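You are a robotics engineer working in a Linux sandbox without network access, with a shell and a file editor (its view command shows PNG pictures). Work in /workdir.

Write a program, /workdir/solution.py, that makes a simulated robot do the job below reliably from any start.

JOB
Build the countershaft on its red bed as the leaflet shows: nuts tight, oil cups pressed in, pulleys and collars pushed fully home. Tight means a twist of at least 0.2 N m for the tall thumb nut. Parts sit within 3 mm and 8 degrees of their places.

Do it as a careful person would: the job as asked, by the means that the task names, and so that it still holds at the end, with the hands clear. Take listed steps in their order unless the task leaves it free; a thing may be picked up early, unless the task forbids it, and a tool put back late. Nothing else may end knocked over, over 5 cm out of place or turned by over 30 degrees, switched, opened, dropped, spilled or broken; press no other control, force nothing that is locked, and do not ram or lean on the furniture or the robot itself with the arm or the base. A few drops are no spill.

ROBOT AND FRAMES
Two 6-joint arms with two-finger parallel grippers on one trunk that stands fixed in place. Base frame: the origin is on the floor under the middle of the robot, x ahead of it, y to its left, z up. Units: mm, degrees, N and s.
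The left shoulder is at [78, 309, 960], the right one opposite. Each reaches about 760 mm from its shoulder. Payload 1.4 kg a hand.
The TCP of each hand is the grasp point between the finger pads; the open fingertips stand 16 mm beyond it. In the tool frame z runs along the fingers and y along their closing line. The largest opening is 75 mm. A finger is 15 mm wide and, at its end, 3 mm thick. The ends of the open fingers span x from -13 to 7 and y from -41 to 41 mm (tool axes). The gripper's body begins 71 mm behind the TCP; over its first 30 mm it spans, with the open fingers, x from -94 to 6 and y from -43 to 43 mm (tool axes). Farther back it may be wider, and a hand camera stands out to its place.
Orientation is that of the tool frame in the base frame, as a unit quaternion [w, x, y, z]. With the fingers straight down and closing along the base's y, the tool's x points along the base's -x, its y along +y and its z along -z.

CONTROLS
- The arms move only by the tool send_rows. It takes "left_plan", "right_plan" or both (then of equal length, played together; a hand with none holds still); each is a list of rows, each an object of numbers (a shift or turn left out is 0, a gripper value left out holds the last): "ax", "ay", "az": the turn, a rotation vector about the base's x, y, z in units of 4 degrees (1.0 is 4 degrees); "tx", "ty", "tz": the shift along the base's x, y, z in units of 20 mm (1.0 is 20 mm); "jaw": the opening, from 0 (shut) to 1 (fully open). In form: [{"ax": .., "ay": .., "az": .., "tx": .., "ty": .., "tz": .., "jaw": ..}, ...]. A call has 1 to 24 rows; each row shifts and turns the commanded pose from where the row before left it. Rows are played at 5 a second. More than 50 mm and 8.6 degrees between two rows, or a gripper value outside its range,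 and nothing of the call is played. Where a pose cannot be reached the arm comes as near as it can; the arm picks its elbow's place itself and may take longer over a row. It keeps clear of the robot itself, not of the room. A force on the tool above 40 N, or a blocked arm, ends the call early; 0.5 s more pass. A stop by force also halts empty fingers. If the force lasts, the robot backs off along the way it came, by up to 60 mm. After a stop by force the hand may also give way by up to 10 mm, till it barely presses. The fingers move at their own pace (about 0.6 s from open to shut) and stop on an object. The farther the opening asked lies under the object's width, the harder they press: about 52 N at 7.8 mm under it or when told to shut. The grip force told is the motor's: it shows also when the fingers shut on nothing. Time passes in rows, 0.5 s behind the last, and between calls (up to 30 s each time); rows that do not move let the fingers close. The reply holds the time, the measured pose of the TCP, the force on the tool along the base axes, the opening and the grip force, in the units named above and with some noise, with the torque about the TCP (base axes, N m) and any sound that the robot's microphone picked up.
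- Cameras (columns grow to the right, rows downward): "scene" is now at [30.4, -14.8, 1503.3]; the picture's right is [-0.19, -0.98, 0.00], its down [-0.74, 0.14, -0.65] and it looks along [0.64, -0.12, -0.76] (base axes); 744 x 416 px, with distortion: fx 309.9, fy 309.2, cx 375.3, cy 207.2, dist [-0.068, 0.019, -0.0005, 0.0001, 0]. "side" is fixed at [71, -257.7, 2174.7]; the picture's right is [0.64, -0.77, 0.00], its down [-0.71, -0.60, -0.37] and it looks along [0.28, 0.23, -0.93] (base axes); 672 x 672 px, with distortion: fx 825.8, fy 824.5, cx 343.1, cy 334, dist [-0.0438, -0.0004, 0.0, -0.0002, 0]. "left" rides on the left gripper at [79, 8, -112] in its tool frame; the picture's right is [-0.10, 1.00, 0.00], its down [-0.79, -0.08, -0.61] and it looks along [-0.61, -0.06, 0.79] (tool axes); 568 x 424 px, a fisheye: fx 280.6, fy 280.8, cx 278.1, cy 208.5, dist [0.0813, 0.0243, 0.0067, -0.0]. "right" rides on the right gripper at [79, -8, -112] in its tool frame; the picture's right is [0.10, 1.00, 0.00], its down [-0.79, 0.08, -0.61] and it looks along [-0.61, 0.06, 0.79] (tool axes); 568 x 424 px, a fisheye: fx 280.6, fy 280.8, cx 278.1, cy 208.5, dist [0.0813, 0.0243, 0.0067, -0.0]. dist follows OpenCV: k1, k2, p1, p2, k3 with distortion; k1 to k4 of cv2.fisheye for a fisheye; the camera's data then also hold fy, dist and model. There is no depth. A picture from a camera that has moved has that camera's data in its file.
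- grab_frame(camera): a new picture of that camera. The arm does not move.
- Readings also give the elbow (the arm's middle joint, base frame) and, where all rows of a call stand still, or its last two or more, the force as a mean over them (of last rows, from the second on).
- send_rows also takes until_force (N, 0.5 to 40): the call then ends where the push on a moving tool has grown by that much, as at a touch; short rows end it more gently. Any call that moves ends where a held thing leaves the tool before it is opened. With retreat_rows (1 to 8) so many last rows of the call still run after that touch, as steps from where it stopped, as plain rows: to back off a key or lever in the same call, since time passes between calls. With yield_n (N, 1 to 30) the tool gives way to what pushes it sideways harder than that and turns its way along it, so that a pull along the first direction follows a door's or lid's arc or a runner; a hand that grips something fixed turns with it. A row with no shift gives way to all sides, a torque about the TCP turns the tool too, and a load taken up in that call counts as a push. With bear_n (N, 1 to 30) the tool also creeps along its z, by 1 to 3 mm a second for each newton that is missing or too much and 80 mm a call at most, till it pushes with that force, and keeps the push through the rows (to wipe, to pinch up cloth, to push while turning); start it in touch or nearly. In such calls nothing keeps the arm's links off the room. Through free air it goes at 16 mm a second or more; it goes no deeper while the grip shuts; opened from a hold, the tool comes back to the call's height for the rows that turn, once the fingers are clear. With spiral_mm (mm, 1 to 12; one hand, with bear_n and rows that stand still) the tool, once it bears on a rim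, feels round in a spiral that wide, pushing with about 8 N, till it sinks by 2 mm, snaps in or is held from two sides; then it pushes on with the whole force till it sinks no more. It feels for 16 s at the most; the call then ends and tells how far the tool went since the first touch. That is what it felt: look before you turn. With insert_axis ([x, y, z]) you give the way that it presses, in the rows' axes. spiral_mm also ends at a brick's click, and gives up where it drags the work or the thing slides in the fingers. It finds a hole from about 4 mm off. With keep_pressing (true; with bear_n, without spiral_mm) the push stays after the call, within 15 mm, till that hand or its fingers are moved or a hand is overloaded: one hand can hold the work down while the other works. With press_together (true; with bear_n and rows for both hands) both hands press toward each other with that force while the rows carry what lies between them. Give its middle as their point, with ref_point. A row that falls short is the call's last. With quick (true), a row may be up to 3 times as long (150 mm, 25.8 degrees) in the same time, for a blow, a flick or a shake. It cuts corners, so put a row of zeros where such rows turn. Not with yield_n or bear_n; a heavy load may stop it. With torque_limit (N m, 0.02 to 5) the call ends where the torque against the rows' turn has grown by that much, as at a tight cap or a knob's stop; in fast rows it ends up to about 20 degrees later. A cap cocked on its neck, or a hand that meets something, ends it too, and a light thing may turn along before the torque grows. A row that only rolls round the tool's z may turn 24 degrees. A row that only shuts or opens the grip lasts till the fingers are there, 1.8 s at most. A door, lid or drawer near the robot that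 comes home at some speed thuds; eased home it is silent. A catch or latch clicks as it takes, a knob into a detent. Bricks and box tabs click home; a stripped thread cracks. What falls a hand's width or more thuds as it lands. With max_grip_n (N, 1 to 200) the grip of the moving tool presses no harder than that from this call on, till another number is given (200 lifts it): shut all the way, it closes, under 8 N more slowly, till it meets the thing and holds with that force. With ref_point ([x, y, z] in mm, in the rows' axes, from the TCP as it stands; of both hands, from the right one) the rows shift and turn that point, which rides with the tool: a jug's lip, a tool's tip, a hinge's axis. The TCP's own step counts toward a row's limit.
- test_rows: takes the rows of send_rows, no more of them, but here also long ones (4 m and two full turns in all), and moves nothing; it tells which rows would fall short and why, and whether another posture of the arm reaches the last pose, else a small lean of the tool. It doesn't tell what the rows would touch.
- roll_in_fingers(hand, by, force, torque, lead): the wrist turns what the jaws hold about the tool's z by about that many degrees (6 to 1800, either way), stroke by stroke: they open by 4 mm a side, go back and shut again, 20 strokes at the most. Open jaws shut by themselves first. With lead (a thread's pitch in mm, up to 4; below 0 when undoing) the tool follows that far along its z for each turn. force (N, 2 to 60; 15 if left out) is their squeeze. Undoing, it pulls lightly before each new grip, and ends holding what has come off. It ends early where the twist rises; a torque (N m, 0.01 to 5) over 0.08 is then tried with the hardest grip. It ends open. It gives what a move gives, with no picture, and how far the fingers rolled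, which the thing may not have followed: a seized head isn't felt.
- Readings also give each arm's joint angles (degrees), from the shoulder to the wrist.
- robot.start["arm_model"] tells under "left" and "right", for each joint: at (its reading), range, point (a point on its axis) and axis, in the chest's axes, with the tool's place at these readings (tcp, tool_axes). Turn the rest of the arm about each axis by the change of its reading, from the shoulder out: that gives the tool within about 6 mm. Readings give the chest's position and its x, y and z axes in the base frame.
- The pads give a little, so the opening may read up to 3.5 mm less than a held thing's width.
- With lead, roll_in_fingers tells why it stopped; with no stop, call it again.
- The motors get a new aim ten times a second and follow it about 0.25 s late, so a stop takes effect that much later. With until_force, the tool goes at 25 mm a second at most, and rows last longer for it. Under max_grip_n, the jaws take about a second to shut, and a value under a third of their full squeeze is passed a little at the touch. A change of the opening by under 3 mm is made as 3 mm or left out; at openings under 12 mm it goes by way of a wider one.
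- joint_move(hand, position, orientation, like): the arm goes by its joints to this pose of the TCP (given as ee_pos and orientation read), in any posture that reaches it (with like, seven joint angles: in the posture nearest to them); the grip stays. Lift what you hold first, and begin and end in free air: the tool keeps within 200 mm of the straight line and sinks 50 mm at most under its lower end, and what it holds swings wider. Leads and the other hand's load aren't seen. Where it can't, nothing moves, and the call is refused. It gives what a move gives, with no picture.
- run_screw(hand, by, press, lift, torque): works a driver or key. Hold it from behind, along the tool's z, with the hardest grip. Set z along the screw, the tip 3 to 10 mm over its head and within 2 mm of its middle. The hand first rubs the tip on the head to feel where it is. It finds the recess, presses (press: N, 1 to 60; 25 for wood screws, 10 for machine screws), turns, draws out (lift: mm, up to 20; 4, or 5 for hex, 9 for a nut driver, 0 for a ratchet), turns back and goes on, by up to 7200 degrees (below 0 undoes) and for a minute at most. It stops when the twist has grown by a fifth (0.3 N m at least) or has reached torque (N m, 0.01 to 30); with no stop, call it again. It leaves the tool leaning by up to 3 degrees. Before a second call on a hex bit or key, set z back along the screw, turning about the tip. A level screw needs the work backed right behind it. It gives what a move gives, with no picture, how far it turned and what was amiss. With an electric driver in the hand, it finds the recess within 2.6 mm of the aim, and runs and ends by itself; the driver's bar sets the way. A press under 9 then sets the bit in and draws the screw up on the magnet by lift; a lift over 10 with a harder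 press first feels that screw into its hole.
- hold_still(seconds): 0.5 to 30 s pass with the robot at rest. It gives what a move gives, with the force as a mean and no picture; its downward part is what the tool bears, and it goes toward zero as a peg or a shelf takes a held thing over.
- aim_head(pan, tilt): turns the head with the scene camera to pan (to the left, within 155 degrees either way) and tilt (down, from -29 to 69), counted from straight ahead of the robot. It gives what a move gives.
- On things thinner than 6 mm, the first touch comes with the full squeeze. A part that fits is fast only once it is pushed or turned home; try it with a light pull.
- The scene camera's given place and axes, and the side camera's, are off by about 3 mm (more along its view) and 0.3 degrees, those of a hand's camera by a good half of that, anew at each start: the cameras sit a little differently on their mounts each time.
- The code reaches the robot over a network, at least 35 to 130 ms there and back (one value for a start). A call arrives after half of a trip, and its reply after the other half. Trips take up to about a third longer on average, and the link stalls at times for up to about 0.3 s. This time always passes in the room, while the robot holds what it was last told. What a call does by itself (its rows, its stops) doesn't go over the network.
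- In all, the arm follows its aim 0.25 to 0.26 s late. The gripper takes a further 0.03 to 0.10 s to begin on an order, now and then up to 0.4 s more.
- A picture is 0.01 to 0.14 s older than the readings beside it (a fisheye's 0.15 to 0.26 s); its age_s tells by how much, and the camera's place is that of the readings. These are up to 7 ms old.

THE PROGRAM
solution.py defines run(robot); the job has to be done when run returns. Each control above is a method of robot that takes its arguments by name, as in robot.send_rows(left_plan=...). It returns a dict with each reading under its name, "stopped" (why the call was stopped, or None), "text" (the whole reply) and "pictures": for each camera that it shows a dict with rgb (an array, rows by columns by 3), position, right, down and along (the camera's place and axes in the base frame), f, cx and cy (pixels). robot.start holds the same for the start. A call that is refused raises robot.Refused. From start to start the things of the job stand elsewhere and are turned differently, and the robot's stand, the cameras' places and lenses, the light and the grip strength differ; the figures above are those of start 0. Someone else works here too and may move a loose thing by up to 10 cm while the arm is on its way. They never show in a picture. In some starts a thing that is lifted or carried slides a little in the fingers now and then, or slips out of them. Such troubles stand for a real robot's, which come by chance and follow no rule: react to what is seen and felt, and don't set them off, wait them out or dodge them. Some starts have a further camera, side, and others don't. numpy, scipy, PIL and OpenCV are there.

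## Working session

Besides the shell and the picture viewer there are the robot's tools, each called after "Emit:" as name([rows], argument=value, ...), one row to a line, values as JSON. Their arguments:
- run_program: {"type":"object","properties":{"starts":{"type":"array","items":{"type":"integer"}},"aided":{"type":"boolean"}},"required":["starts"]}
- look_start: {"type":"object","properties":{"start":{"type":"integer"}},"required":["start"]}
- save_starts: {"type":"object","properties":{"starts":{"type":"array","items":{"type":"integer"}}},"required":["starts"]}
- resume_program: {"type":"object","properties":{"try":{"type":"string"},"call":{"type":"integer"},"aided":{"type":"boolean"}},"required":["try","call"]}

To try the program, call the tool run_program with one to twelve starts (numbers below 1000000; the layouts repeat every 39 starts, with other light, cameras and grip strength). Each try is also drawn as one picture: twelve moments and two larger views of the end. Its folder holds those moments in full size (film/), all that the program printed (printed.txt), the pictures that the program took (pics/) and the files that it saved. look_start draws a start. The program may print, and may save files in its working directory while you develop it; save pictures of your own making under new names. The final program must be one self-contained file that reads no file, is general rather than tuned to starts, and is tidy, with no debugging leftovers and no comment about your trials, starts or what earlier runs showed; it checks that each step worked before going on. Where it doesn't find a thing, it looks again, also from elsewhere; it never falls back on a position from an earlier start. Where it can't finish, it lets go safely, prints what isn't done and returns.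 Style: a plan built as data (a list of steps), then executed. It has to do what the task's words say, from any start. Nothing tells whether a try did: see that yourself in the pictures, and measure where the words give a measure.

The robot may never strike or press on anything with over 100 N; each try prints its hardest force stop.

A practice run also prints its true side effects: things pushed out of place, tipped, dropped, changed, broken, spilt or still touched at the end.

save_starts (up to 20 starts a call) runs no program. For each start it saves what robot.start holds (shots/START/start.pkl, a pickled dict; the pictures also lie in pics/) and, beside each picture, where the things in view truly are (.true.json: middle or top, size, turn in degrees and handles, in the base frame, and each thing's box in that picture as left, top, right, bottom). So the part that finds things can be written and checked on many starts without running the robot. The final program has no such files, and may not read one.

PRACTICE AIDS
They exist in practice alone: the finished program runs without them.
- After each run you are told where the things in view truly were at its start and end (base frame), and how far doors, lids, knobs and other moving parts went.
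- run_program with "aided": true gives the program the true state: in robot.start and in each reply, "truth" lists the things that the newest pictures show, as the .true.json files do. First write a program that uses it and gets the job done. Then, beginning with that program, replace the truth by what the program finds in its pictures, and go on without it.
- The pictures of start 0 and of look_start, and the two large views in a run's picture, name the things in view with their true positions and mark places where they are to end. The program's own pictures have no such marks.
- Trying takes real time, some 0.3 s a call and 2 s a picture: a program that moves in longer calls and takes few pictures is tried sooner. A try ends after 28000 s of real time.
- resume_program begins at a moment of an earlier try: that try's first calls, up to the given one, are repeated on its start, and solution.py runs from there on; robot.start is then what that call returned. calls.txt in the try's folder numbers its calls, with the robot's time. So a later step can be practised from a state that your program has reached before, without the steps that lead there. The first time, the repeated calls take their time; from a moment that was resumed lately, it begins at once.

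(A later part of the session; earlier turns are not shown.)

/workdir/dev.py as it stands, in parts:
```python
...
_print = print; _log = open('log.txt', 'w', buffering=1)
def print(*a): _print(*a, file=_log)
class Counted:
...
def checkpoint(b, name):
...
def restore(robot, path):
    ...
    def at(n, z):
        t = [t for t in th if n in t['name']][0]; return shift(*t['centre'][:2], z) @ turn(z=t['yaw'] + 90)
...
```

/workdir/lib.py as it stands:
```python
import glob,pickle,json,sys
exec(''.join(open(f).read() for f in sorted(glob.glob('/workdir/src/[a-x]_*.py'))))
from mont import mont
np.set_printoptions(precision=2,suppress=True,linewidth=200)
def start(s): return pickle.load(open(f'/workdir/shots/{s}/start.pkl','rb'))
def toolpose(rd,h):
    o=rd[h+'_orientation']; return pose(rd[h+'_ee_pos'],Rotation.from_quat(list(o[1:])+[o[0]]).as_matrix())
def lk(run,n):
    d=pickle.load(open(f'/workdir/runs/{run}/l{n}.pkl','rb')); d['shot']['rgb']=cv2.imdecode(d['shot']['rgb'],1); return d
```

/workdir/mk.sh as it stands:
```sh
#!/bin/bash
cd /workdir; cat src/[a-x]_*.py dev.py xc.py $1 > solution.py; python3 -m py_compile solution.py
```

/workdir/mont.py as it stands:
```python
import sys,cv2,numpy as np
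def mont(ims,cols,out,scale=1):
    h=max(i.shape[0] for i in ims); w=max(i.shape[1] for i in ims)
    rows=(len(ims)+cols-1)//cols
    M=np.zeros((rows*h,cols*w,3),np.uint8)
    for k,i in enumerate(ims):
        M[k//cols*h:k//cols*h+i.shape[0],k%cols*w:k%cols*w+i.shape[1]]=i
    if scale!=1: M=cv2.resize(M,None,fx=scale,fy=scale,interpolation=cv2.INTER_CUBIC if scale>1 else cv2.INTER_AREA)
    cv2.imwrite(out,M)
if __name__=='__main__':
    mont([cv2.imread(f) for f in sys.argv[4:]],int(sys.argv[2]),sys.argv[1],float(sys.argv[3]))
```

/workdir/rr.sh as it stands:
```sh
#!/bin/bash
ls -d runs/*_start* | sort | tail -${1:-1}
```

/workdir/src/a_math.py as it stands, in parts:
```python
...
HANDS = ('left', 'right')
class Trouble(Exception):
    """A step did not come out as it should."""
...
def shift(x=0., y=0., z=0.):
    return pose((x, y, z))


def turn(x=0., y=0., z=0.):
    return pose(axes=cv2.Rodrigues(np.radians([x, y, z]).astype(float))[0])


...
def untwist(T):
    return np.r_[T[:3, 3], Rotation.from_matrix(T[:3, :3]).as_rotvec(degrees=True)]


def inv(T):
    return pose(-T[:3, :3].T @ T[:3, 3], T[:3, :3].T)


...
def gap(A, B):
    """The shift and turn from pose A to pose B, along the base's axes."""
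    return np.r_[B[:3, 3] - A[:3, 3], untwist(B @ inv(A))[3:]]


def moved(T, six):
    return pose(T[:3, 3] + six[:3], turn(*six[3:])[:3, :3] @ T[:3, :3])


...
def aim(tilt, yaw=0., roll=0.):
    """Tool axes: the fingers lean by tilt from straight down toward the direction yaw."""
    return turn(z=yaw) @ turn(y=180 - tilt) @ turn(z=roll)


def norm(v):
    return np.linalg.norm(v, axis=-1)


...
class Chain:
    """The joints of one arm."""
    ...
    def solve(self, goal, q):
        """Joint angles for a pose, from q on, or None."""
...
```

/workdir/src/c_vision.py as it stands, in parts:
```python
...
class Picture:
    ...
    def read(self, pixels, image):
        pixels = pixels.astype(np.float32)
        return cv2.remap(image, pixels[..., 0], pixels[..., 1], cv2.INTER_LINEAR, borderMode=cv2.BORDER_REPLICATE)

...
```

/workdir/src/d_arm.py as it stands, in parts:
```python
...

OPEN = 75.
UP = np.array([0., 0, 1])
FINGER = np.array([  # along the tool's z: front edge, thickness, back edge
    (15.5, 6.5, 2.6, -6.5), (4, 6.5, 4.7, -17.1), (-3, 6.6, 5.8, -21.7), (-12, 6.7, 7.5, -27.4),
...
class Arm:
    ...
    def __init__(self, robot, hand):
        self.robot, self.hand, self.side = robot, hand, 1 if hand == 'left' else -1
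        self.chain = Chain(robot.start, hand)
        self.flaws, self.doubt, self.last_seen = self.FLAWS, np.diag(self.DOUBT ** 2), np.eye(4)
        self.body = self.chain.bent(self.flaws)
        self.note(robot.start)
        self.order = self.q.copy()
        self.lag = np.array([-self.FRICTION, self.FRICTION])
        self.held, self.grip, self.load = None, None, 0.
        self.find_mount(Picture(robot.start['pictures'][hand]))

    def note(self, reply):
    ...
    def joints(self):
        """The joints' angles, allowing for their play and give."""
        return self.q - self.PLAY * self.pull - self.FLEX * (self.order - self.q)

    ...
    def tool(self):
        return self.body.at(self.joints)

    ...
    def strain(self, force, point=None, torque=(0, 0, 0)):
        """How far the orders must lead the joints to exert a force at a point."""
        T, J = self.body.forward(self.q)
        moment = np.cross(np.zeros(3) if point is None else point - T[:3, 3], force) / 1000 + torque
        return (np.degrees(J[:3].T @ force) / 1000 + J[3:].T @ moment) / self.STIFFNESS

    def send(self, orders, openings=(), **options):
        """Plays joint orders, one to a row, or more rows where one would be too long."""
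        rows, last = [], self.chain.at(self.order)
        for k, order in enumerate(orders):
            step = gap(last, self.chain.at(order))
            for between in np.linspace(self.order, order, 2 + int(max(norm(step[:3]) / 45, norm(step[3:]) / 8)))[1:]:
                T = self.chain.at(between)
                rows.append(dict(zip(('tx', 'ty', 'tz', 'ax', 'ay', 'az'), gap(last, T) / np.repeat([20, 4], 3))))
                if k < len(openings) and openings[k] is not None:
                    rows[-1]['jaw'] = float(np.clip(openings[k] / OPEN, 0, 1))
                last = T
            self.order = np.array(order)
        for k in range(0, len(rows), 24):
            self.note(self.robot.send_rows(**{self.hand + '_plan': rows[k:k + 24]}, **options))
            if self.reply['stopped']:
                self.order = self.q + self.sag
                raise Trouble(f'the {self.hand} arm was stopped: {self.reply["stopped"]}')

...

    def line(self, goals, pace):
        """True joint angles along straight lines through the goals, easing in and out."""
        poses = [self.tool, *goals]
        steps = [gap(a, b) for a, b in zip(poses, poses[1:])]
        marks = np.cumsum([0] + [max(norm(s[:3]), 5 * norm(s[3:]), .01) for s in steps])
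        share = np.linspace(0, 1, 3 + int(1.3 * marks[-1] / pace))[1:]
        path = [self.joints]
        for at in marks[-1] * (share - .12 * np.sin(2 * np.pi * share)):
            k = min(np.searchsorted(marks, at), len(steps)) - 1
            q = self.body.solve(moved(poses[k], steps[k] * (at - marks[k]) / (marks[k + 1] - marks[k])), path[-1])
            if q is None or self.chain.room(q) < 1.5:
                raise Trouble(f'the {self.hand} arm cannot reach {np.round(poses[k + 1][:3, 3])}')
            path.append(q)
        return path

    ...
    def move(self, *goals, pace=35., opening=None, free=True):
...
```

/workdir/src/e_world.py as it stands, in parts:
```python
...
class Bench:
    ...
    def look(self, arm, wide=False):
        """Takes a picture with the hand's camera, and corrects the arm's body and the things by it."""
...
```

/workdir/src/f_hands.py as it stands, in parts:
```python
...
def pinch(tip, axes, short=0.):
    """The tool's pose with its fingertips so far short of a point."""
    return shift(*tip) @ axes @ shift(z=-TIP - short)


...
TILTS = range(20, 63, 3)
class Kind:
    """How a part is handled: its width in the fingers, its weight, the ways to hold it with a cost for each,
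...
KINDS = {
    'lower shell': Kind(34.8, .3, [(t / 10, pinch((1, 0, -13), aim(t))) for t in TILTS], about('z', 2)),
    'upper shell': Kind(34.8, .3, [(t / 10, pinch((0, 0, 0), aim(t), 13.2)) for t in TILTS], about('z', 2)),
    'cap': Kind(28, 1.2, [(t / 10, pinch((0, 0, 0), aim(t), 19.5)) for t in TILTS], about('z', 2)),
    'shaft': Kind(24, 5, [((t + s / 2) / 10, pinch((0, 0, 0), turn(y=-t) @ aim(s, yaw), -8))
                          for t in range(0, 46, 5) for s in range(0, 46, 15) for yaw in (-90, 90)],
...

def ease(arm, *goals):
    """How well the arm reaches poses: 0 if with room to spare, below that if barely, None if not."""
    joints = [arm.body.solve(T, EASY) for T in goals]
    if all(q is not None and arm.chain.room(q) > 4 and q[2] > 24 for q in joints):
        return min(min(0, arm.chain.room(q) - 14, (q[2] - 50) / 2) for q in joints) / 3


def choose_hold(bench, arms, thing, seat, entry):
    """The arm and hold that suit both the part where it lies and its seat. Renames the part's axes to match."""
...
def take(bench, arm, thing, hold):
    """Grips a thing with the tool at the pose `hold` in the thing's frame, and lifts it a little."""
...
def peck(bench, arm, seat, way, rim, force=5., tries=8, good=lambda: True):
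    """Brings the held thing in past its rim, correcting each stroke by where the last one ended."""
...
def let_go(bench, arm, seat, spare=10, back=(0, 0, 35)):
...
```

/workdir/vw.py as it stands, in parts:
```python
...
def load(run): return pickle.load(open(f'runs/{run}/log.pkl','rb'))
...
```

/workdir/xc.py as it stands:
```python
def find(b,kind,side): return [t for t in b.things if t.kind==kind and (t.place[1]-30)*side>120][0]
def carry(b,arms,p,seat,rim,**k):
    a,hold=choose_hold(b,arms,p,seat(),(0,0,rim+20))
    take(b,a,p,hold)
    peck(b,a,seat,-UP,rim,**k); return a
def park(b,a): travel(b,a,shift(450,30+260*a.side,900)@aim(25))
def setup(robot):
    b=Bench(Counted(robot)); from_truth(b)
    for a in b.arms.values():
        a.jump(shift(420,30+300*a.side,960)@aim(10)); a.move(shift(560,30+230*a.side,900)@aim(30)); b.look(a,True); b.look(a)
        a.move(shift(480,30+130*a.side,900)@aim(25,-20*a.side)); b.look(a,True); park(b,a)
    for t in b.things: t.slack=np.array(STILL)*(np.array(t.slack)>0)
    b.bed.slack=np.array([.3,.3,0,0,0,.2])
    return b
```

```bash
cd /workdir && R=$(./rr.sh); grep -v look $R/log.txt | cut -c1-170
```

```text
[[-0.27 -0.92 -0.78 -0.54 -0.42 -0.37]
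 [ 0.28  0.75  0.4   0.44  0.44  0.43]]
[-96.0]
   1 off [ 0.4  0.5 -1.7] dq [-0.  -0.5  1.3 -1.1  0.3  1.1] lag [-0.2 -0.5 -0.9  0.5 -0.7 -1.5] q [58.3 48.8 53.1]
[-100.0] [0.09, 0.12, 0.24]
   1 off [ 0.6  0.4 -1.8] dq [ 0.  -0.6  1.7 -1.4  0.7  1.8] lag [-0.3 -0.4 -1.2  0.9 -1.1 -2.2] q [55.8 53.8 48.1]
[-104.0] [-0.05, -0.02, 0.26]
   1 off [ 1.1  0.1 -1.9] dq [ 0.1 -0.1  0.7 -0.8  0.8  1.8] lag [-0.3 -0.9 -0.2  0.2 -1.2 -2.1] q [54.4 56.5 44.9]
[-108.0] [-0.09, 0.02, 0.32]
   1 off [ 1.3  0.1 -1.8] dq [ 0.  -0.5  1.5 -1.7  0.7  1.4] lag [-0.3 -0.5 -1.1  1.2 -1.1 -1.8] q [52.6 60.2 40.9]
[-108.0] [0.04, 0.01, 0.3]
   1 off [ 1.3 -0.2 -1.8] dq [ 0.  -0.1  0.7 -1.   0.5  1.2] lag [-0.3 -0.9 -0.2  0.4 -0.9 -1.6] q [51.9 61.6 39.2]
[-108.0] [-0.04, -0.02, 0.19]
   1 off [ 1.5 -0.5 -1.9] dq [ 0.1 -0.2  1.  -1.4  0.8  2. ] lag [-0.3 -0.8 -0.5  0.8 -1.2 -2.4] q [51.  63.5 37. ]
[-108.0] [-0.03, 0.03, 0.35]
   1 off [ 1.2 -0.4 -2. ] dq [ 0.1 -0.2  1.  -1.3  1.   2.2] lag [-0.4 -0.8 -0.5  1.8 -1.4 -2.5] q [50.5 64.6 35.8]
[-109.0] [-0.02, 0.06, 0.4]
   1 off [ 0.7 -0.3 -1.9] dq [ 0.   0.   0.4 -0.7  0.5  1.5] lag [-0.3 -1.  -1.2  1.2 -0.9 -1.9] q [50.4 64.6 35.8]
[-109.0] [-0.07, 0.1, 0.27]
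   1 off [ 0.8 -0.4 -1.8] dq [ 0.   0.1  0.2 -0.6  0.4  1. ] lag [-0.3 -1.  -1.   1.  -0.8 -1.4] q [50.5 64.5 35.9]
[-109.0] [0.03, 0.01, 0.21]
   1 off [ 1.4 -0.7 -2.1] dq [ 0.   0.1  0.5 -1.1  0.5  1.6] lag [-0.3  0.7 -1.3  1.5 -0.9 -1.9] q [50.7 64.3 35.9]
[-110.0] [0.01, 0.04, 0.29]
[-110.0]
   14 off [-1.1  3.3 -2.4] dq [-0.3 -0.8  2.  -1.   0.1  0. ] lag [-0.1  1.8 -2.9  1.5 -0.5 -0.4] q [60.  38.6 63.4]
   14 off [ 0.   1.7 -1.6] dq [-0.2 -1.9  4.  -2.7 -0.2 -0.4] lag [ 0.5  2.8 -4.8  3.3  0.7  0.9] q [61.3 36.  65. ]

   14 off [-1.2  1.3 -1.8] dq [-0.  -0.4  1.2 -0.5  0.1 -0.3] lag [-0.2  1.5 -2.1  1.  -0.5 -0.1] q [60.4 37.8 63.9]
   14 off [-2.1  2.4 -2.4] dq [-0.1 -2.2  4.8 -2.7  0.2 -0.4] lag [ 0.4  3.1 -5.5  3.3  0.4  0.9] q [61.  36.7 65. ]

   1 off [-2.6  1.4 -4.5] dq [-0.  -0.9  2.7 -1.5 -0.2 -0.2] lag [-0.2  0.  -2.2  1.  -0.2 -0.1] q [57.3 44.2 58.5]
   2 off [ 0.7  3.1 -3.2] dq [-0.3 -0.1  0.9 -0.7 -0.1 -0.3] lag [-0.  -0.8 -0.5  0.2 -0.3 -0.1] q [55.  48.7 53.6]
   3 off [-0.4  2.3 -4.4] dq [-0.2 -0.3  1.5 -1.2 -0.2 -0.3] lag [-0.1 -0.6 -1.1  0.6 -0.2 -0. ] q [52.5 53.7 48.8]
   4 off [ 0.   1.9 -4.2] dq [-0.2  0.1  0.8 -0.7 -0.4 -0.5] lag [-0.1 -0.9 -0.4  0.2 -0.1  0.1] q [51.2 56.3 46. ]
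   5 off [-0.4  1.5 -4.3] dq [-0.1 -0.3  1.5 -1.3 -0.1  0. ] lag [-0.1 -0.6 -1.   0.7 -0.3 -0.4] q [49.8 59.2 43.1]
   6 off [ 0.1  1.4 -4.6] dq [-0.2  0.3  0.4 -0.4 -0.1  0.1] lag [-0.1 -1.2 -0.  -0.1 -0.3 -0.5] q [49.6 59.6 42.5]
   7 off [-0.   2.9 -4.8] dq [-0.3  0.1  0.9 -0.7 -0.3 -0.3] lag [-0.  -0.9 -0.5  0.2 -0.1 -0.1] q [49.1 60.6 41.6]
   8 off [-1.2  1.4 -5.1] dq [-0.1  0.   1.  -0.7 -0.  -0.3] lag [-0.2  1.  -1.9  1.2 -0.4 -0.1] q [49.3 60.4 41.9]
   9 off [ 0.4  1.4 -2.7] dq [-0.1  0.2  0.3 -0.3 -0.1 -0.4] lag [-0.1  0.9 -1.2  0.9 -0.3 -0. ] q [49.9 58.7 43.4]
   10 off [-0.5  1.2 -2.5] dq [-0.1 -0.   0.6 -0.4 -0.  -0.1] lag [-0.2  1.1 -1.5  0.9 -0.4 -0.2] q [50.7 57.1 45.3]
   11 off [ 0.7  2.9 -2.8] dq [-0.3  0.   0.6 -0.4 -0.1 -0.3] lag [-0.   1.  -1.5  1.  -0.3 -0.1] q [52.2 54.3 48.2]
   12 off [ 0.4  2.9 -2.6] dq [-0.3  0.1  0.3 -0.1 -0.  -0.2] lag [-0.   0.9 -1.2  0.7 -0.4 -0.1] q [54.3 50.1 52.4]
   13 off [-1.1  1.6 -3. ] dq [-0.1 -0.3  1.2 -0.7  0.   0. ] lag [-0.2  1.3 -2.1  1.2 -0.4 -0.4] q [56.6 45.6 57. ]
   14 off [-1.6  2.4 -3.7] dq [-0.2 -0.9  2.6 -1.4  0.  -0.3] lag [-0.1  1.9 -3.4  1.9 -0.4 -0.1] q [59.9 39.1 63. ]
   1 off [-0.4  3.7 -6.2] dq [-0.3 -0.4  2.  -1.3  0.  -0.1] lag [ 0.7 -0.5 -1.6  0.8  0.5  0.6] q [56.5 46.4 56.3]
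   2 off [-0.3  2.2 -4.7] dq [-0.2 -0.2  1.4 -1.  -0.1 -0.2] lag [ 0.6 -0.7 -1.   0.5  0.6  0.8] q [53.9 51.2 51.5]
   3 off [ 0.5  1.3 -4.3] dq [-0.2  0.1  0.8 -0.9 -0.1 -0.1] lag [ 0.5 -0.9 -0.4  0.3  0.7  0.6] q [52.1 54.6 47.7]
   4 off [ 0.2  2.3 -4.3] dq [-0.2 -0.1  1.1 -1.  -0.1 -0.4] lag [ 0.6 -0.8 -0.7  0.4  0.7  0.9] q [50.5 57.7 44.7]
   5 off [ 0.   1.9 -4.2] dq [-0.2 -0.1  1.1 -1.  -0.1 -0.4] lag [ 0.5 -0.8 -0.7  0.4  0.7  0.9] q [49.6 59.5 42.7]
   6 off [ 0.4  2.7 -4.3] dq [-0.2  0.   0.9 -0.9  0.  -0.3] lag [ 0.6 -0.9 -0.5  0.3  0.5  0.8] q [49.2 60.4 41.7]
   7 off [-0.1  2.3 -4.2] dq [-0.2  0.   0.8 -0.7 -0.1 -0.6] lag [ 0.5 -0.9 -0.4  0.2  0.7  1.1] q [49.1 60.5 41.6]
   8 off [-0.4  1.9 -1.3] dq [-0.2 -0.2  0.7 -0.4 -0.1 -0.3] lag [ 0.5  1.2 -1.6  0.9  0.6  0.8] q [49.2 59.7 42.5]
   9 off [ 0.1  2.1 -3.1] dq [-0.2  0.2  0.3 -0.2  0.  -0.3] lag [ 0.5  0.8 -1.2  0.7  0.5  0.8] q [50.3 58.  44.2]
   10 off [-0.8  2.1 -2.2] dq [-0.2 -0.3  1.1 -0.7 -0.3 -0.6] lag [ 0.5  1.3 -2.   1.2  0.8  1.1] q [50.9 56.5 46. ]
   11 off [-0.6  2.4 -2.5] dq [-0.2 -0.4  1.4 -0.9 -0.2 -0.4] lag [ 0.6  1.5 -2.3  1.5  0.7  0.9] q [52.5 53.5 49.1]
   12 off [-0.3  1.8 -1.8] dq [-0.2 -0.9  2.1 -1.6 -0.1 -0.3] lag [ 0.5  1.9 -3.   2.1  0.6  0.8] q [54.3 49.8 52.8]
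   13 off [-1.5  2.1 -2.4] dq [-0.2 -1.   2.5 -1.5 -0.2 -0.3] lag [ 0.5  2.  -3.4  2.   0.8  0.8] q [57.3 44.  58.6]
   14 off [-0.9  1.3 -2. ] dq [-0.1 -2.1  4.5 -3.  -0.1 -0.4] lag [ 0.4  3.  -5.3  3.5  0.6  1. ] q [61.1 36.5 64.8]

   5 off [-0.7  1.5 -4.8] dq [-0.1 -0.2  1.4 -1.1 -0.  -0.2] lag [-0.2 -0.7 -1.   0.6 -0.4 -0.2] q [49.9 59.1 43.2]
   10 off [ 0.1  2.2 -2.7] dq [-0.2 -0.2  0.9 -0.7 -0.2 -0.6] lag [-0.1  1.2 -1.8  1.2 -0.2  0.1] q [50.6 57.4 45. ]
   14 off [-0.8  2.7 -2.6] dq [-0.2 -0.3  1.1 -0.4  0.  -0.6] lag [-0.1  1.3 -2.   0.9 -0.4  0.1] q [60.5 37.7 64. ]
   5 off [-0.2  2.3 -4.7] dq [-0.2  0.   1.  -0.8 -0.  -0.3] lag [ 0.5 -0.9 -0.6  0.3  0.6  0.8] q [49.7 59.4 42.9]
   10 off [-0.9  2.5 -4.2] dq [-0.2 -0.3  1.5 -1.  -0.1 -0.4] lag [ 0.5  1.3 -2.3  1.6  0.7  0.9] q [51.  56.9 45.7]
   14 off [-0.5  1.7 -1.4] dq [-0.1 -1.2  2.7 -1.6  0.1 -0.3] lag [ 0.4  2.2 -3.5  2.2  0.5  0.8] q [61.9 34.7 66.1]
```

```bash
cd /workdir && cat > t.py <<'E'
from lib import *
import os
FR=np.array([.27,.9,.6,.5,.42,.42])
for run,s in (('014_start0',0),('014_start1',1)):
  for h in HANDS:
    ch=Chain(start(s),h); out=[]
    for n in range(1,77):
        d=lk(run,n)
        if d['hand']!=h: continue
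        out.append(gap(ch.at(d['q']+FR*np.sign(d['order']-d['q'])),ch.at(d['order'])))
    out=np.array(out)[2:]; print(run,h); print(out.reshape(4,9,6).mean(1).round(1).tolist(),out.std(0))
ch=Chain(start(0),'left')
for run,rg in (('015_start0',range(1,59)),('016_start0',range(59,72)),('017_start0',range(72,83))):
    for n in rg:
        if os.path.exists(f'runs/{run}/l{n}.pkl'):
            d=lk(run,n)
            if d['hand']=='left' and (n%2 or n>58): print(n,d['call'],gap(ch.at(d['q']+FR*np.sign(d['order']-d['q'])),ch.at(d['order'])).round(1),(d['order']-d['q'])[0].round(2))
E
python3 t.py; python3 - <<'E'
import pickle
d=pickle.load(open('/workdir/shots/0/start.pkl','rb')); print([k for k in d])
E
```

```text
014_start0 left
[[-0.1, 0.1, -0.1, -0.1, -0.0, 0.0], [-0.0, 0.2, 0.6, 0.0, -0.1, 0.1], [-0.7, 0.8, -0.6, 0.1, 0.2, -0.0], [1.1, -0.2, 1.9, -0.0, -0.2, -0.0]] [1.5  0.91 3.12 0.19 0.45 0.17]
014_start0 right
[[0.9, 0.3, 1.7, 0.1, -0.3, -0.1], [0.9, 1.0, 2.0, 0.1, -0.2, 0.0], [0.2, 0.1, 1.4, 0.0, -0.2, -0.2], [-0.2, -0.3, 1.8, -0.1, -0.1, 0.0]] [1.4  1.43 1.94 0.26 0.31 0.18]
014_start1 left
[[1.5, -0.3, 2.1, -0.2, -0.3, -0.0], [0.5, -0.3, 2.2, -0.1, -0.3, 0.0], [-0.5, -0.2, -0.9, 0.0, 0.1, -0.1], [-1.0, -0.4, -2.1, -0.0, 0.3, -0.1]] [1.76 1.09 3.33 0.21 0.49 0.18]
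014_start1 right
[[-0.3, 0.1, -0.2, -0.0, 0.1, 0.0], [-0.1, 0.0, 0.2, -0.1, 0.0, 0.1], [0.2, 0.4, 0.6, 0.1, -0.1, -0.0], [0.0, 0.4, -0.1, -0.1, 0.0, 0.1]] [1.42 0.98 2.11 0.17 0.31 0.14]
1 3 [ 1.7 -0.4  1.4 -0.1 -0.3 -0.2] 0.25
3 6 [ 1.9 -0.9  2.2 -0.3 -0.3  0.1] 0.24
7 16 [ 0.9  0.2  3.2 -0.  -0.3 -0.1] 0.21
9 23 [ 0.5 -1.1 -1.4 -0.   0.4 -0.3] -0.22
11 27 [ 2.6 -1.4  4.8 -0.3 -0.8 -0.2] 0.28
13 34 [ 1.3 -0.5  3.8 -0.2 -0.4  0.2] 0.28
29 87 [ 2.3  0.7  2.1  0.1 -0.3  0.4] -0.33
31 94 [-0.5 -1.2  2.  -0.1 -0.  -0.3] -0.18
33 99 [ -7.    2.1 -11.9   0.6   1.9  -0.1] 0.31
35 109 [-0.4  2.2 -3.3  0.6  0.3  0.1] 0.2
45 140 [-0.3 -1.2  0.4 -0.  -0.2  0.1] 0.43
47 148 [ 3.8 -1.   7.8 -0.1 -0.8 -0.2] 0.3
49 152 [ 5.3  0.2 11.6 -0.3 -1.7  0.3] 0.14
51 159 [ 1.6  1.   2.8  0.1 -0.6  0.2] 0.23
59 191 [ 2.3 -1.2  4.1 -0.2 -0.6  0.1] 0.36
60 193 [ 1.6 -0.3  2.5 -0.  -0.5  0.1] 0.31
61 197 [ 4.3 -1.2  6.6 -0.2 -0.8 -0.2] 0.32
62 199 [ 3.  -0.4  2.7 -0.2 -0.7 -0.2] 0.2
63 201 [ 3.3 -1.3  3.3 -0.4 -0.8 -0.1] 0.24
64 204 [-4.7  2.2 -1.1  0.7  1.3 -0.3] 0.28
65 206 [-10.2   2.8 -15.3   1.    3.3  -0.3] -0.23
66 210 [ 1.9 -2.1  0.3 -0.4 -0.3  0.2] 0.31
67 217 [ 1.3 -1.3  0.5  0.2 -0.1  0.2] 0.4
68 224 [ 1.6 -2.1  1.1  0.2 -0.1  0.1] 0.45
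69 231 [ 1.1 -2.2  1.2 -0.4 -0.1  0.2] 0.34
70 238 [ 0.7 -1.6  1.6 -0.3 -0.2 -0. ] 0.31
71 245 [ 0.6 -1.9  0.9 -0.1 -0.1 -0.1] 0.41
72 252 [ 1.2 -1.6  2.3 -0.3 -0.1  0.1] 0.3
73 277 [ 1.3 -3.   2.5 -0.  -0.2  0.2] 0.52
74 302 [ 2.6 -1.5  2.9 -0.3 -0.2  0.1] 0.22
75 327 [ 2.6 -2.2  2.9 -0.3 -0.4  0.1] 0.32
76 334 [ 1.4 -2.6  2.5 -0.3 -0.2  0. ] 0.38
77 341 [ 1.7 -3.1  3.3 -0.3  0.   0.2] 0.41
78 348 [ 2.  -2.9  2.4 -0.3 -0.2  0.1] 0.39
79 355 [ 0.6 -1.8  2.8  0.1 -0.1  0. ] 0.45
80 362 [ 1.9 -2.1  2.9 -0.1 -0.3  0. ] 0.4
81 369 [ 1.9 -2.8  3.6 -0.3 -0.3  0.1] 0.39
82 376 [ 1.6 -1.7  3.7  0.1 -0.5  0.3] 0.45
['stopped', 'text', 'clock', 'left_ee_pos', 'left_orientation', 'left_force', 'left_torque', 'left_gripper_width', 'left_finger_force', 'left_joint angles', 'left_elbow', 'right_ee_pos', 'right_orientation', 'right_force', 'right_torque', 'right_gripper_width', 'right_finger_force', 'right_joint angles', 'right_elbow', 'chest position', 'chest axes', 'head pan, tilt', 'pictures', 'arm_model']
```

```bash
cd /workdir && cat > x6.py <<'E'
def run(robot):
    r=robot.start; P=lambda r:np.r_[r['left_ee_pos'],np.array(r['left_orientation'])*100]
    r=robot.send_rows(left_plan=[dict(ty=-.5,az=.5)]*3); p=P(r)
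    for v in (.004,.0004,.006,.014):
        for k in range(6): r=robot.send_rows(left_plan=[dict(ty=-v,az=v)]*24)
        _print(v,v*20*144,v*4*144,P(r)-p); p=P(r)
    for v in (.104,.106):
        for k in range(3): r=robot.send_rows(left_plan=[dict(ty=v),dict(ty=-.1)]*12+[])
        _print(v,(v-.1)*20*36,P(r)-p); p=P(r)
    _print(robot.test_rows(left_plan=[dict(ty=.1234,az=.1234)])['text'][:600])
E
./mk.sh x6.py
```

```text
(no output)
```

Emit:
run_program(starts=[0])

```text
start 0: the program ran to its end; ended at 162 s after 32 calls; force stops 0; side effects: none; picture: runs/019_start0/film.png
truly, at the start (base frame, mm): countershaft bed middle [587.0, 4.0, 786.0], turned -92.0 degrees; bearing shell middle [465.0, 212.0, 765.0], turned -90.0 degrees; bearing shell middle [530.0, 212.0, 761.0], turned -90.0 degrees; bearing cap middle [615.0, 212.0, 765.0], turned -90.0 degrees; bearing shell middle [465.0, -152.0, 765.0], turned -90.0 degrees; bearing shell middle [530.0, -152.0, 761.0], turned -90.0 degrees; bearing cap middle [615.0, -152.0, 765.0], turned -90.0 degrees; stepped countershaft middle [479.0, 27.0, 774.0], turned -87.0 degrees; brass spacer ring middle [465.0, 348.0, 765.0], turned -90.0 degrees; vee pulley middle [551.0, 348.0, 781.0], turned -90.0 degrees; black stop collar middle [636.0, 348.0, 767.0], turned -90.0 degrees; flanged belt pulley middle [499.0, -288.0, 779.0], turned -90.0 degrees; black stop collar middle [600.0, -288.0, 767.0], turned -90.0 degrees; tall thumb nut middle [465.0, 280.0, 766.0], turned -90.0 degrees; tall thumb nut middle [530.0, 280.0, 766.0], turned -90.0 degrees; oil cup middle [615.0, 280.0, 769.0], turned -90.0 degrees
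truly, at the end (base frame, mm): countershaft bed middle [587.0, 4.0, 786.0], turned -92.0 degrees; bearing shell middle [465.0, 212.0, 765.0], turned -90.0 degrees; bearing shell middle [530.0, 212.0, 761.0], turned -90.0 degrees; bearing cap middle [615.0, 212.0, 765.0], turned -90.0 degrees; bearing shell middle [465.0, -152.0, 765.0], turned -90.0 degrees; bearing shell middle [530.0, -152.0, 761.0], turned -90.0 degrees; bearing cap middle [615.0, -152.0, 765.0], turned -90.0 degrees; stepped countershaft middle [479.0, 27.0, 774.0], turned -87.0 degrees; brass spacer ring middle [465.0, 348.0, 765.0], turned -90.0 degrees; vee pulley middle [551.0, 348.0, 781.0], turned -90.0 degrees; black stop collar middle [636.0, 348.0, 767.0], turned -90.0 degrees; flanged belt pulley middle [499.0, -288.0, 779.0], turned -90.0 degrees; black stop collar middle [600.0, -288.0, 767.0], turned -90.0 degrees; tall thumb nut middle [465.0, 280.0, 766.0], turned -90.0 degrees; tall thumb nut middle [530.0, 280.0, 766.0], turned -90.0 degrees; oil cup middle [615.0, 280.0, 769.0], turned -90.0 degrees
0.004 11.52 2.3040000000000003 [  0.7 -15.1   0.5   0.1  -2.5  -0.2   0. ]
0.0004 1.1520000000000001 0.23040000000000002 [0. 0. 0. 0. 0. 0. 0.]
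0.006 17.28 3.456 [ -0.2 -13.4  -0.1   0.   -2.6  -0.2  -0.1]
0.014 40.32000000000001 8.064 [ -1.  -43.4   0.1   0.2  -7.5  -1.1  -0.1]
0.104 2.879999999999993 [-0.3  2.   0.   0.   0.   0.   0. ]
0.106 4.319999999999994 [-0.8  3.3  0.   0.  -0.1  0.   0. ]
every row is in reach
```

```bash
cd /workdir && python3 - <<'E'
a=open('src/d_arm.py').read()
old=a[a.index("        rows, last = [], self.chain.at(self.order)"):a.index("    def line(self")]
new='''        rows = []
        for k, order in enumerate(orders):
            step = gap(self.sent, self.chain.at(order))
            for between in np.linspace(self.order, order, 2 + int(max(norm(step[:3]) / 45, norm(step[3:]) / 8)))[1:]:
                row = np.round(gap(self.sent, self.chain.at(between)) / ROW * 200) / 200
                row *= not np.array_equal(order, self.order)
                self.sent = moved(self.sent, row * ROW)
                rows.append(dict(zip(('tx', 'ty', 'tz', 'ax', 'ay', 'az'), row.tolist())))
                if k < len(openings) and openings[k] is not None:
                    rows[-1]['jaw'] = float(np.clip(openings[k] / OPEN, 0, 1))
            self.order = np.array(order)
        for k in range(0, len(rows), 24):
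            self.note(self.robot.send_rows(**{self.hand + '_plan': rows[k:k + 24]}, **options))
            if self.reply['stopped']:
                self.order, self.sent = self.q, self.chain.at(self.q)
                raise Trouble(f'the {self.hand} arm was stopped: {self.reply["stopped"]}')

    def jump(self, T):
        """Goes to a pose in free air by the joints. From then on the order is known exactly."""
        self.order, self.sent = self.chain.solve(T, self.q), T
        x, y, z, w = Rotation.from_matrix(T[:3, :3]).as_quat()
        self.note(self.robot.joint_move(hand=self.hand, position=T[:3, 3].tolist(), orientation=[w, x, y, z]))

'''
a=a.replace(old,new).replace("OPEN = 75.\n","OPEN = 75.\nROW = np.repeat([20., 4.], 3)\n").replace("        self.order = self.q.copy()\n","        self.order, self.sent = self.q, self.chain.at(self.q)\n")
open('src/d_arm.py','w').write(a)
E
cat >> xc.py <<'E'
def resync(b):
    for a in b.arms.values(): a.jump(a.chain.at(a.q))
def truth(b,a,name):
    r=b.robot.last.get('truth') or []; r=r['things'] if isinstance(r,dict) else r
    return [(x['centre'],x['yaw'],x['tilt']) for x in r if name in x['name'] and x['centre'][2]>783]
E
cat > x6.py <<'E'
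def run(robot):
    b=restore(robot,'/workdir/runs/015_start0/cap.ck'); resync(b); a=b.arms['left']
    p=find(b,'oil cup',1); seat=lambda:b.bed.T@shift(0,55,82)
    a,hold=choose_hold(b,[a],p,seat(),(0,0,30)); take(b,a,p,hold)
    try: peck(b,a,seat,-UP,10,force=4,tries=4)
    except Trouble as e: print(e)
    checkpoint(b,'cup0'); base=a.eased; p.slack=np.array([.2,.2,1,.5,.5,0])
    for F in (4,8,12,16,20,25,30):
        o=base+a.strain(-F*UP,(a.tool@a.grip)[:3,3]); a.send([(a.order+o)/2,o,o,o]); b.look(a)
        print(F,untwist(inv(seat())@a.tool@a.grip),a.reply['left_force'],truth(b,a,'cup'))
    a.send([(a.order+base)/2,base,base]); let_go(b,a,seat()); print(truth(b,a,'cup'))
E
./mk.sh x6.py
```

```text
(no output)
```

Emit:
resume_program(try="015_start0", call=189, aided=true)

```text
start 0: the program ran to its end; ended at 282 s after 38 calls; force stops 0; side effects: none; picture: runs/020_start0/film.png
truly, at the start (base frame, mm): countershaft bed middle [587.0, 4.0, 786.0], turned -92.0 degrees; bearing shell middle [465.0, 212.0, 765.0], turned -90.0 degrees; bearing shell middle [530.0, 212.0, 761.0], turned -90.0 degrees; bearing cap middle [615.0, 212.0, 765.0], turned -90.0 degrees; bearing shell middle [465.0, -152.0, 765.0], turned -90.0 degrees; bearing shell middle [530.0, -152.0, 761.0], turned -90.0 degrees; bearing cap middle [615.0, -152.0, 765.0], turned -90.0 degrees; stepped countershaft middle [479.0, 27.0, 774.0], turned -87.0 degrees; brass spacer ring middle [465.0, 348.0, 765.0], turned -90.0 degrees; vee pulley middle [551.0, 348.0, 781.0], turned -90.0 degrees; black stop collar middle [636.0, 348.0, 767.0], turned -90.0 degrees; flanged belt pulley middle [499.0, -288.0, 779.0], turned -90.0 degrees; black stop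 collar middle [600.0, -288.0, 767.0], turned -90.0 degrees; tall thumb nut middle [465.0, 280.0, 766.0], turned -90.0 degrees; tall thumb nut middle [530.0, 280.0, 766.0], turned -90.0 degrees; oil cup middle [615.0, 280.0, 769.0], turned -90.0 degrees
truly, at the end (base frame, mm): countershaft bed middle [587.0, 4.0, 786.0], turned -92.0 degrees; bearing shell middle [589.0, 60.0, 797.0], turned -91.0 degrees; bearing shell middle [588.0, 60.0, 814.0], turned -91.0 degrees; bearing cap middle [588.0, 59.0, 819.0], turned -91.0 degrees; bearing shell middle [586.0, -50.0, 797.0], turned -91.0 degrees; bearing shell middle [586.0, -51.0, 814.0], turned -92.0 degrees; bearing cap middle [586.0, -51.0, 819.0], turned -92.0 degrees; stepped countershaft middle [587.0, 5.0, 805.0], turned -91.0 degrees; brass spacer ring middle [465.0, 348.0, 765.0], turned -90.0 degrees; vee pulley middle [551.0, 348.0, 781.0], turned -90.0 degrees; black stop collar middle [635.0, 348.0, 767.0], turned -90.0 degrees; flanged belt pulley middle [499.0, -288.0, 779.0], turned -90.0 degrees; black stop collar middle [600.0, -288.0, 767.0], turned -90.0 degrees; tall thumb nut middle [465.0, 280.0, 766.0], turned -90.0 degrees; tall thumb nut middle [530.0, 280.0, 766.0], turned -90.0 degrees; oil cup middle [588.0, 59.0, 841.0], turned -91.0 degrees
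```

```bash
cd /workdir && R=$(./rr.sh); cat $R/log.txt | cut -c1-170;  L=$(ls -tr $R/o*.jpg); python3 mont.py v/a.jpg 2 0.5 $(echo $L | cut -d' ' -f2,4,5) $(ls -t $R/o*.jpg | head -1)
```

```text
== oil cup left score 8.5 z [ 0.57  0.   -0.82] y [0. 1. 0.] clear 6.0 3.0
  look 59 c193 l m0.76 d [ 0.4 -0.4  0.6 -0.   0.   0.1] p 1.0
  look 60 c195 l m0.68 d [ 0.2 -0.   0.2 -0.   0.  -0.1] p -1.0
  take oil cup True [-0.7  0.1 -1.   0.1  0.3 -0.1] c 198
  look 61 c201 l m0.68 d [-0.1 -0.2 -0.5  0.   0.  -0. ] p -1.0
  opening 15.9 52.6 hold off [ 0.5  1.4  0.4 -0.3  0.5  0.1]
  lag [-0.25 -1.33 -0.37  0.03 -0.44 -0.36] pull [-1.   -1.   -0.78  0.21 -1.   -1.  ] [ 0.   -0.38 -0.24 -0.56  0.01  0.  ] [-1.1, -0.5, -0.6]
  look 62 c203 l m0.74 d [-0.2 -0.1 -0.1 -0.  -0.   0. ] p -1.0 held 0.57 [-0.8  1.2  0.7  0.3 -1.7 -0.2]
  look 63 c205 l m0.74 d [ 0.1  0.3  0.1 -0.  -0.1  0.1] p 1.0 held 0.58 [-0.   0.1  0.2  0.  -0.  -0. ]
  landed 10.1 [1.53 0.44 0.  ]
  look 64 c208 l m0.71 d [-0.  -0.5 -0.1 -0.1  0.   0. ] p 0.9 held 0.47 [-0.   0.   0.2  0.   0.  -0. ]
  peck 0 3.9 [0.36 0.07 0.  ] part [ 0.35  0.08  3.87  0.39 -0.2   0.04]
CHECKPOINT cup0 call 208 clock 264.0
  look 65 c210 l m0.72 d [ 0.1  0.1  0.   0.1 -0.  -0. ] p 1.0 held 0.48 [-0.1  0.1  0.1  0.1  0.  -0. ]
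4 [ 0.38  0.12  3.89  0.24 -0.13  0.19] [-1.1, 1.0, 5.1] [([588.0, 59.0, 842.0], -91.0, 1)]
  look 66 c212 l m0.71 d [ 0.4  0.2 -0.1 -0.  -0.   0.1] p 0.9 held 0.41 [-0.1  0.1  0.1  0.1  0.  -0. ]
8 [ 0.41  0.17  3.78  0.22 -0.09  0.1 ] [-0.1, 0.5, 8.5] [([588.0, 59.0, 842.0], -91.0, 1)]
  look 67 c214 l m0.72 d [ 0.6 -0.4  0.2 -0.  -0.1  0. ] p 1.0 held 0.47 [-0.1  0.1  0.1  0.1 -0.1 -0.1]
12 [ 0.33  0.31  3.64  0.08 -0.07  0.18] [0.0, 0.1, 10.7] [([588.0, 59.0, 842.0], -91.0, 1)]
   ! send_rows ['heard: snap']
  look 68 c216 l m0.71 d [ 0.9 -0.6  0.5 -0.1 -0.2  0.1] p 1.0 held 0.44 [-0.1  0.1 -0.   0.1  0.  -0. ]
16 [0.18 0.68 2.79 0.11 0.09 0.24] [0.1, 0.7, 14.2] [([588.0, 59.0, 841.0], -91.0, 1)]
  look 69 c218 l m0.71 d [ 0.1 -0.5  0.5 -0.  -0.1 -0. ] p 1.0 held 0.42 [-0.   0.   0.1  0.   0.1 -0. ]
20 [0.22 0.81 2.71 0.09 0.19 0.33] [-1.5, 0.9, 18.7] [([588.0, 59.0, 841.0], -91.0, 1)]
  look 70 c220 l m0.70 d [ 1.5 -0.5  2.7 -0.2 -0.3  0. ] p 1.0 held 0.38 [-0.1 -0.  -0.1 -0.1  0.2  0.1]
25 [0.05 0.86 2.7  0.41 0.75 0.35] [-1.9, 1.4, 23.8] [([588.0, 59.0, 841.0], -91.0, 1)]
  look 71 c222 l m0.71 d [ 1.4 -0.6  4.7 -0.3 -0.5  0. ] p 1.0 held 0.42 [-0.1  0.  -0.  -0.1  0.1  0.1]
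30 [0.02 1.06 2.52 0.41 0.66 0.36] [0.8, 0.8, 28.5] [([588.0, 59.0, 841.0], -91.0, 0)]
  look 72 c227 l m0.74 d [-4.9  2.6 -8.9  0.6  1.2 -0.2] p 1.0
  placed oil cup 0.62 [ 0.61  0.3   2.48  0.19 -0.43 -0.02]
[([588.0, 59.0, 841.0], -91.0, 0)]
```

View /workdir/v/a.jpg

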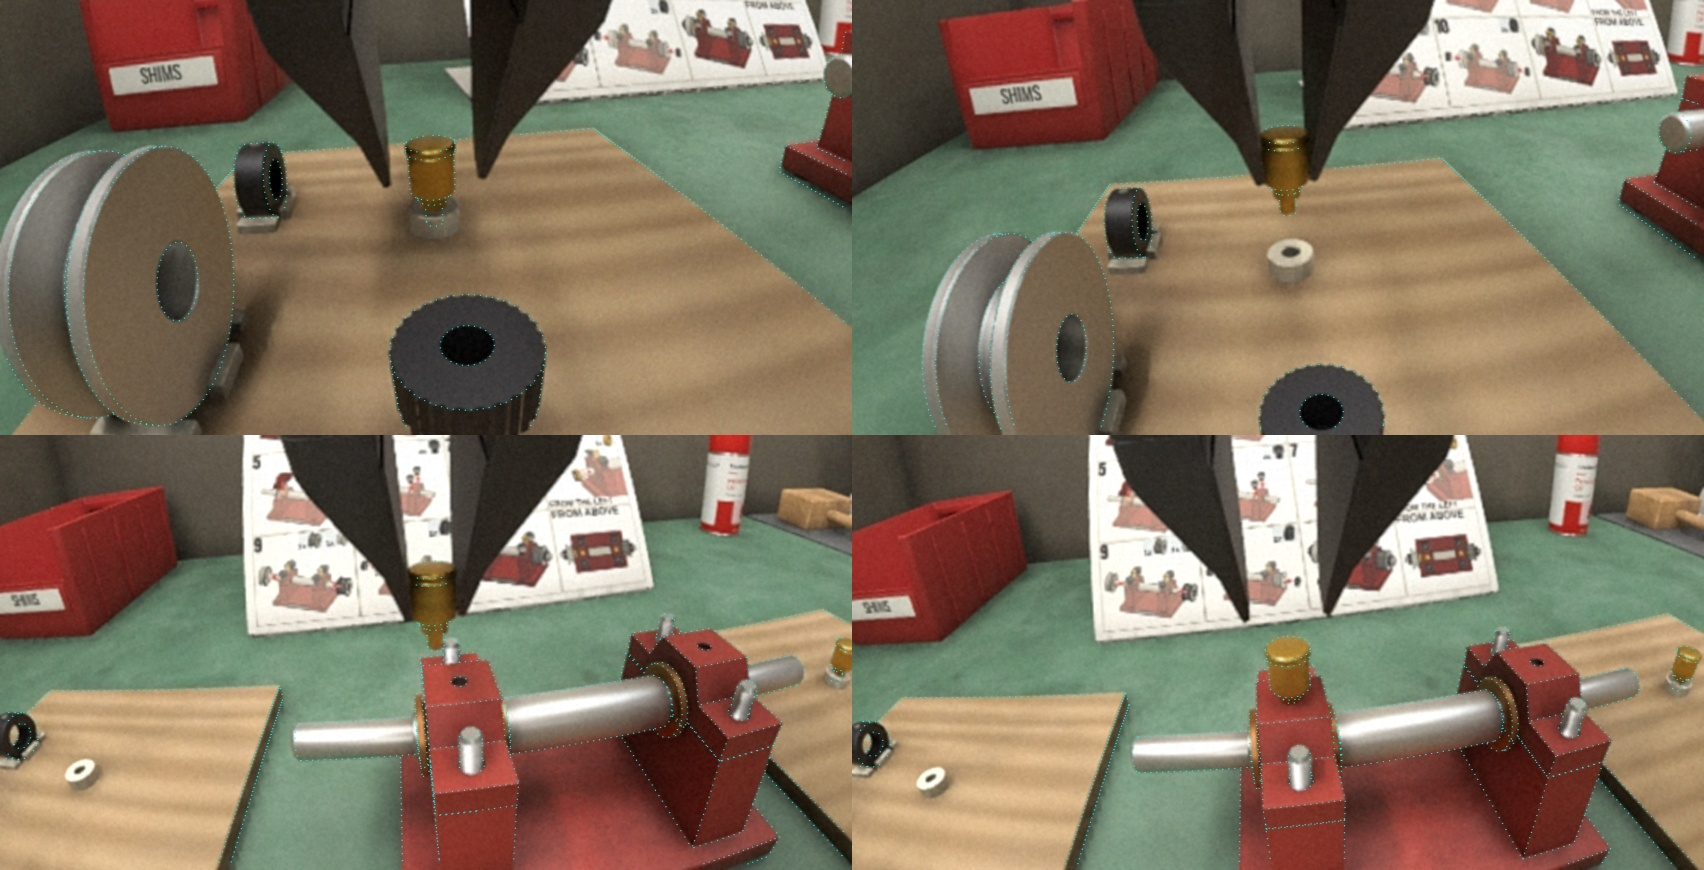

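```bash
cd /workdir && python3 - <<'E'
a=open('src/f_hands.py').read()
a=a.replace("""def ease(arm""","""def by_rim(beyond, outward):
    return [((abs(f) + abs(s - 45) / 2) / 10, pinch((0, outward, 0), turn(y=f) @ aim(s, -90), -beyond))
            for f in range(-60, 61, 10) for s in (0, 15, 30, 45)]


def by_faces(short):
    return [(abs(t) / 10, pinch((0, 0, 0), aim(t, yaw), short)) for t in TILTS for yaw in (0, 180)]


WHEEL = KINDS['shaft'].twins
KINDS['spacer'] = Kind(26, .3, by_rim(3, 3), WHEEL)
KINDS['collar'] = Kind(12, .5, by_faces(10.3), WHEEL)
KINDS['vee pulley'] = Kind(19.6, 1, by_faces(14), WHEEL)
KINDS['flanged pulley'] = Kind(29.6, 1, by_faces(14), WHEEL)


def ease(arm""")
open('src/f_hands.py','w').write(a)
E
cat > x6.py <<'E'
def run(robot):
    b=restore(robot,'/workdir/runs/015_start0/cap.ck'); resync(b)
    for kind,side,half,home in (('spacer',1,5,78.4),('flanged pulley',-1,14.8,88.2)):
        a=b.arms['left' if side>0 else 'right']; end=lambda y:b.bed.T@turn(z=90-90*side)@shift(0,y,66); way=-end(0)[:3,1]
        p=find(b,kind,side); seat=lambda:end(124+half-6)
        a,hold=choose_hold(b,[a],p,seat(),-30*way); take(b,a,p,hold)
        try: peck(b,a,seat,way,6,force=3,tries=6)
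        except Trouble as e: print(e); continue
        checkpoint(b,kind[:3])
        if side<0: break
        a.move(end(home+4)@inv(a.grip),pace=8,free=False); b.look(a); print(untwist(inv(end(home))@a.tool@a.grip),truth(b,a,kind[:3]))
        base=a.eased
        for F in (3,6,9,12,16,20,25):
            o=base+a.strain(F*way,(a.tool@a.grip)[:3,3]); a.send([(a.order+o)/2,o,o,o]); b.look(a)
            print(F,untwist(inv(end(home))@a.tool@a.grip),a.reply['left_force'],truth(b,a,kind[:3]),truth(b,a,'bed'))
        a.send([(a.order+a.q)/2,a.q,a.q]); b.look(a); let_go(b,a,end(home),back=-15*way+30*UP); park(b,a)
E
./mk.sh x6.py
```

```text
(no output)
```

Emit:
resume_program(try="015_start0", call=189, aided=true)

```text
start 0: the program ran to its end; ended at 277 s after 32 calls; force stops 0; side effects: cs spacer is still touched; picture: runs/021_start0/film.png
truly, at the start (base frame, mm): countershaft bed middle [587.0, 4.0, 786.0], turned -92.0 degrees; bearing shell middle [465.0, 212.0, 765.0], turned -90.0 degrees; bearing shell middle [530.0, 212.0, 761.0], turned -90.0 degrees; bearing cap middle [615.0, 212.0, 765.0], turned -90.0 degrees; bearing shell middle [465.0, -152.0, 765.0], turned -90.0 degrees; bearing shell middle [530.0, -152.0, 761.0], turned -90.0 degrees; bearing cap middle [615.0, -152.0, 765.0], turned -90.0 degrees; stepped countershaft middle [479.0, 27.0, 774.0], turned -87.0 degrees; brass spacer ring middle [465.0, 348.0, 765.0], turned -90.0 degrees; vee pulley middle [551.0, 348.0, 781.0], turned -90.0 degrees; black stop collar middle [636.0, 348.0, 767.0], turned -90.0 degrees; flanged belt pulley middle [499.0, -288.0, 779.0], turned -90.0 degrees; black stop collar middle [600.0, -288.0, 767.0], turned -90.0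 degrees; tall thumb nut middle [465.0, 280.0, 766.0], turned -90.0 degrees; tall thumb nut middle [530.0, 280.0, 766.0], turned -90.0 degrees; oil cup middle [615.0, 280.0, 769.0], turned -90.0 degrees
truly, at the end (base frame, mm): countershaft bed middle [587.0, 4.0, 786.0], turned -92.0 degrees; bearing shell middle [589.0, 60.0, 797.0], turned -91.0 degrees; bearing shell middle [588.0, 60.0, 814.0], turned -91.0 degrees; bearing cap middle [588.0, 59.0, 819.0], turned -91.0 degrees; bearing shell middle [586.0, -50.0, 797.0], turned -91.0 degrees; bearing shell middle [586.0, -51.0, 814.0], turned -92.0 degrees; bearing cap middle [586.0, -51.0, 819.0], turned -92.0 degrees; stepped countershaft middle [587.0, 5.0, 805.0], turned -91.0 degrees; brass spacer ring middle [465.0, 348.0, 794.0], turned -90.0 degrees; vee pulley middle [551.0, 348.0, 781.0], turned -90.0 degrees; black stop collar middle [636.0, 348.0, 767.0], turned -90.0 degrees; flanged belt pulley middle [500.0, -288.0, 779.0], turned -90.0 degrees; black stop collar middle [600.0, -288.0, 767.0], turned -90.0 degrees; tall thumb nut middle [465.0, 280.0, 766.0], turned -90.0 degrees; tall thumb nut middle [530.0, 280.0, 766.0], turned -90.0 degrees; oil cup middle [615.0, 280.0, 769.0], turned -90.0 degrees
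```

```bash
cd /workdir && R=$(./rr.sh); cat $R/log.txt | cut -c1-170
```

```text
== spacer left score 11.0 z [ 0.    0.71 -0.71] y [-1.  0.  0.] clear 6.0 3.0
  look 59 c193 l m0.72 d [ 1.1 -0.   1.3 -0.  -0.4  0. ] p -1.0
  look 60 c195 l m0.71 d [-0.2 -0.1 -0.1 -0.1  0.1 -0.1] p -1.0
  take spacer True [-0.6  0.4 -0.   0.   0.   0. ] c 197
  look 61 c200 l m0.73 d [ 0.3  0.2  0.   0.  -0.1  0. ] p -1.0
  opening 24.6 51.8 hold off [ 0.   0.1 -0.1 -0.5  0.   0. ]
  lag [-0.24 -1.15 -0.46  0.19  0.29 -0.41] pull [-1.   -1.   -0.75  0.57  0.96 -1.  ] [-0.   -0.27 -0.14  0.12  0.47 -0.  ] [0.5, 0.7, -0.5]
  look 62 c202 l m0.72 d [ 0.2 -0.2  0.1  0.1 -0.1 -0.1] p -1.0 held 0.7 [-0.2 -0.1  0.  -0.   0.9 -0. ]
the left arm cannot reach [590. 168. 821.]
== flanged pulley right score 10.0 z [ 0.34  0.   -0.94] y [-0.  1.  0.] clear 6.0 5.8
  look 63 c204 r m0.74 d [-0.7  0.4  0.8 -0.  -0.1 -0.2] p -1.0
  look 64 c206 r m0.78 d [ 0.  -0.2  0.1  0.  -0.  -0.2] p 1.0
  take flanged pulley True [-1.  -0.5 -0.6 -0.1  0.   0.3] c 215
  look 65 c218 r m0.78 d [-0.3  0.1 -0.3 -0.   0.  -0. ] p 1.0
  opening 30.0 52.1 hold off [-0.7 -0.1  0.2 -0.5  0.  -0.1]
  lag [ 0.27 -1.67 -1.44  0.02 -0.39  0.15] pull [ 1.   -1.   -1.   -0.48 -1.    0.52] [-0.   -0.28 -0.18 -0.18  0.   -0.  ] [-0.2, 0.0, -3.7]
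  look 66 c220 r m0.75 d [ 0.1 -0.  -0.7  0.1 -0.   0. ] p 1.0 held 0.64 [-0.  -0.1 -0.2  0.1 -0.   0.1]
   ! send_rows ['stopped in row 4 (right hand): the held thing left the tool; the commanded pose is now the measured one']
the right arm was stopped: stopped in row 4 (right hand): the held thing left the tool; the commanded pose is now the measured one
```

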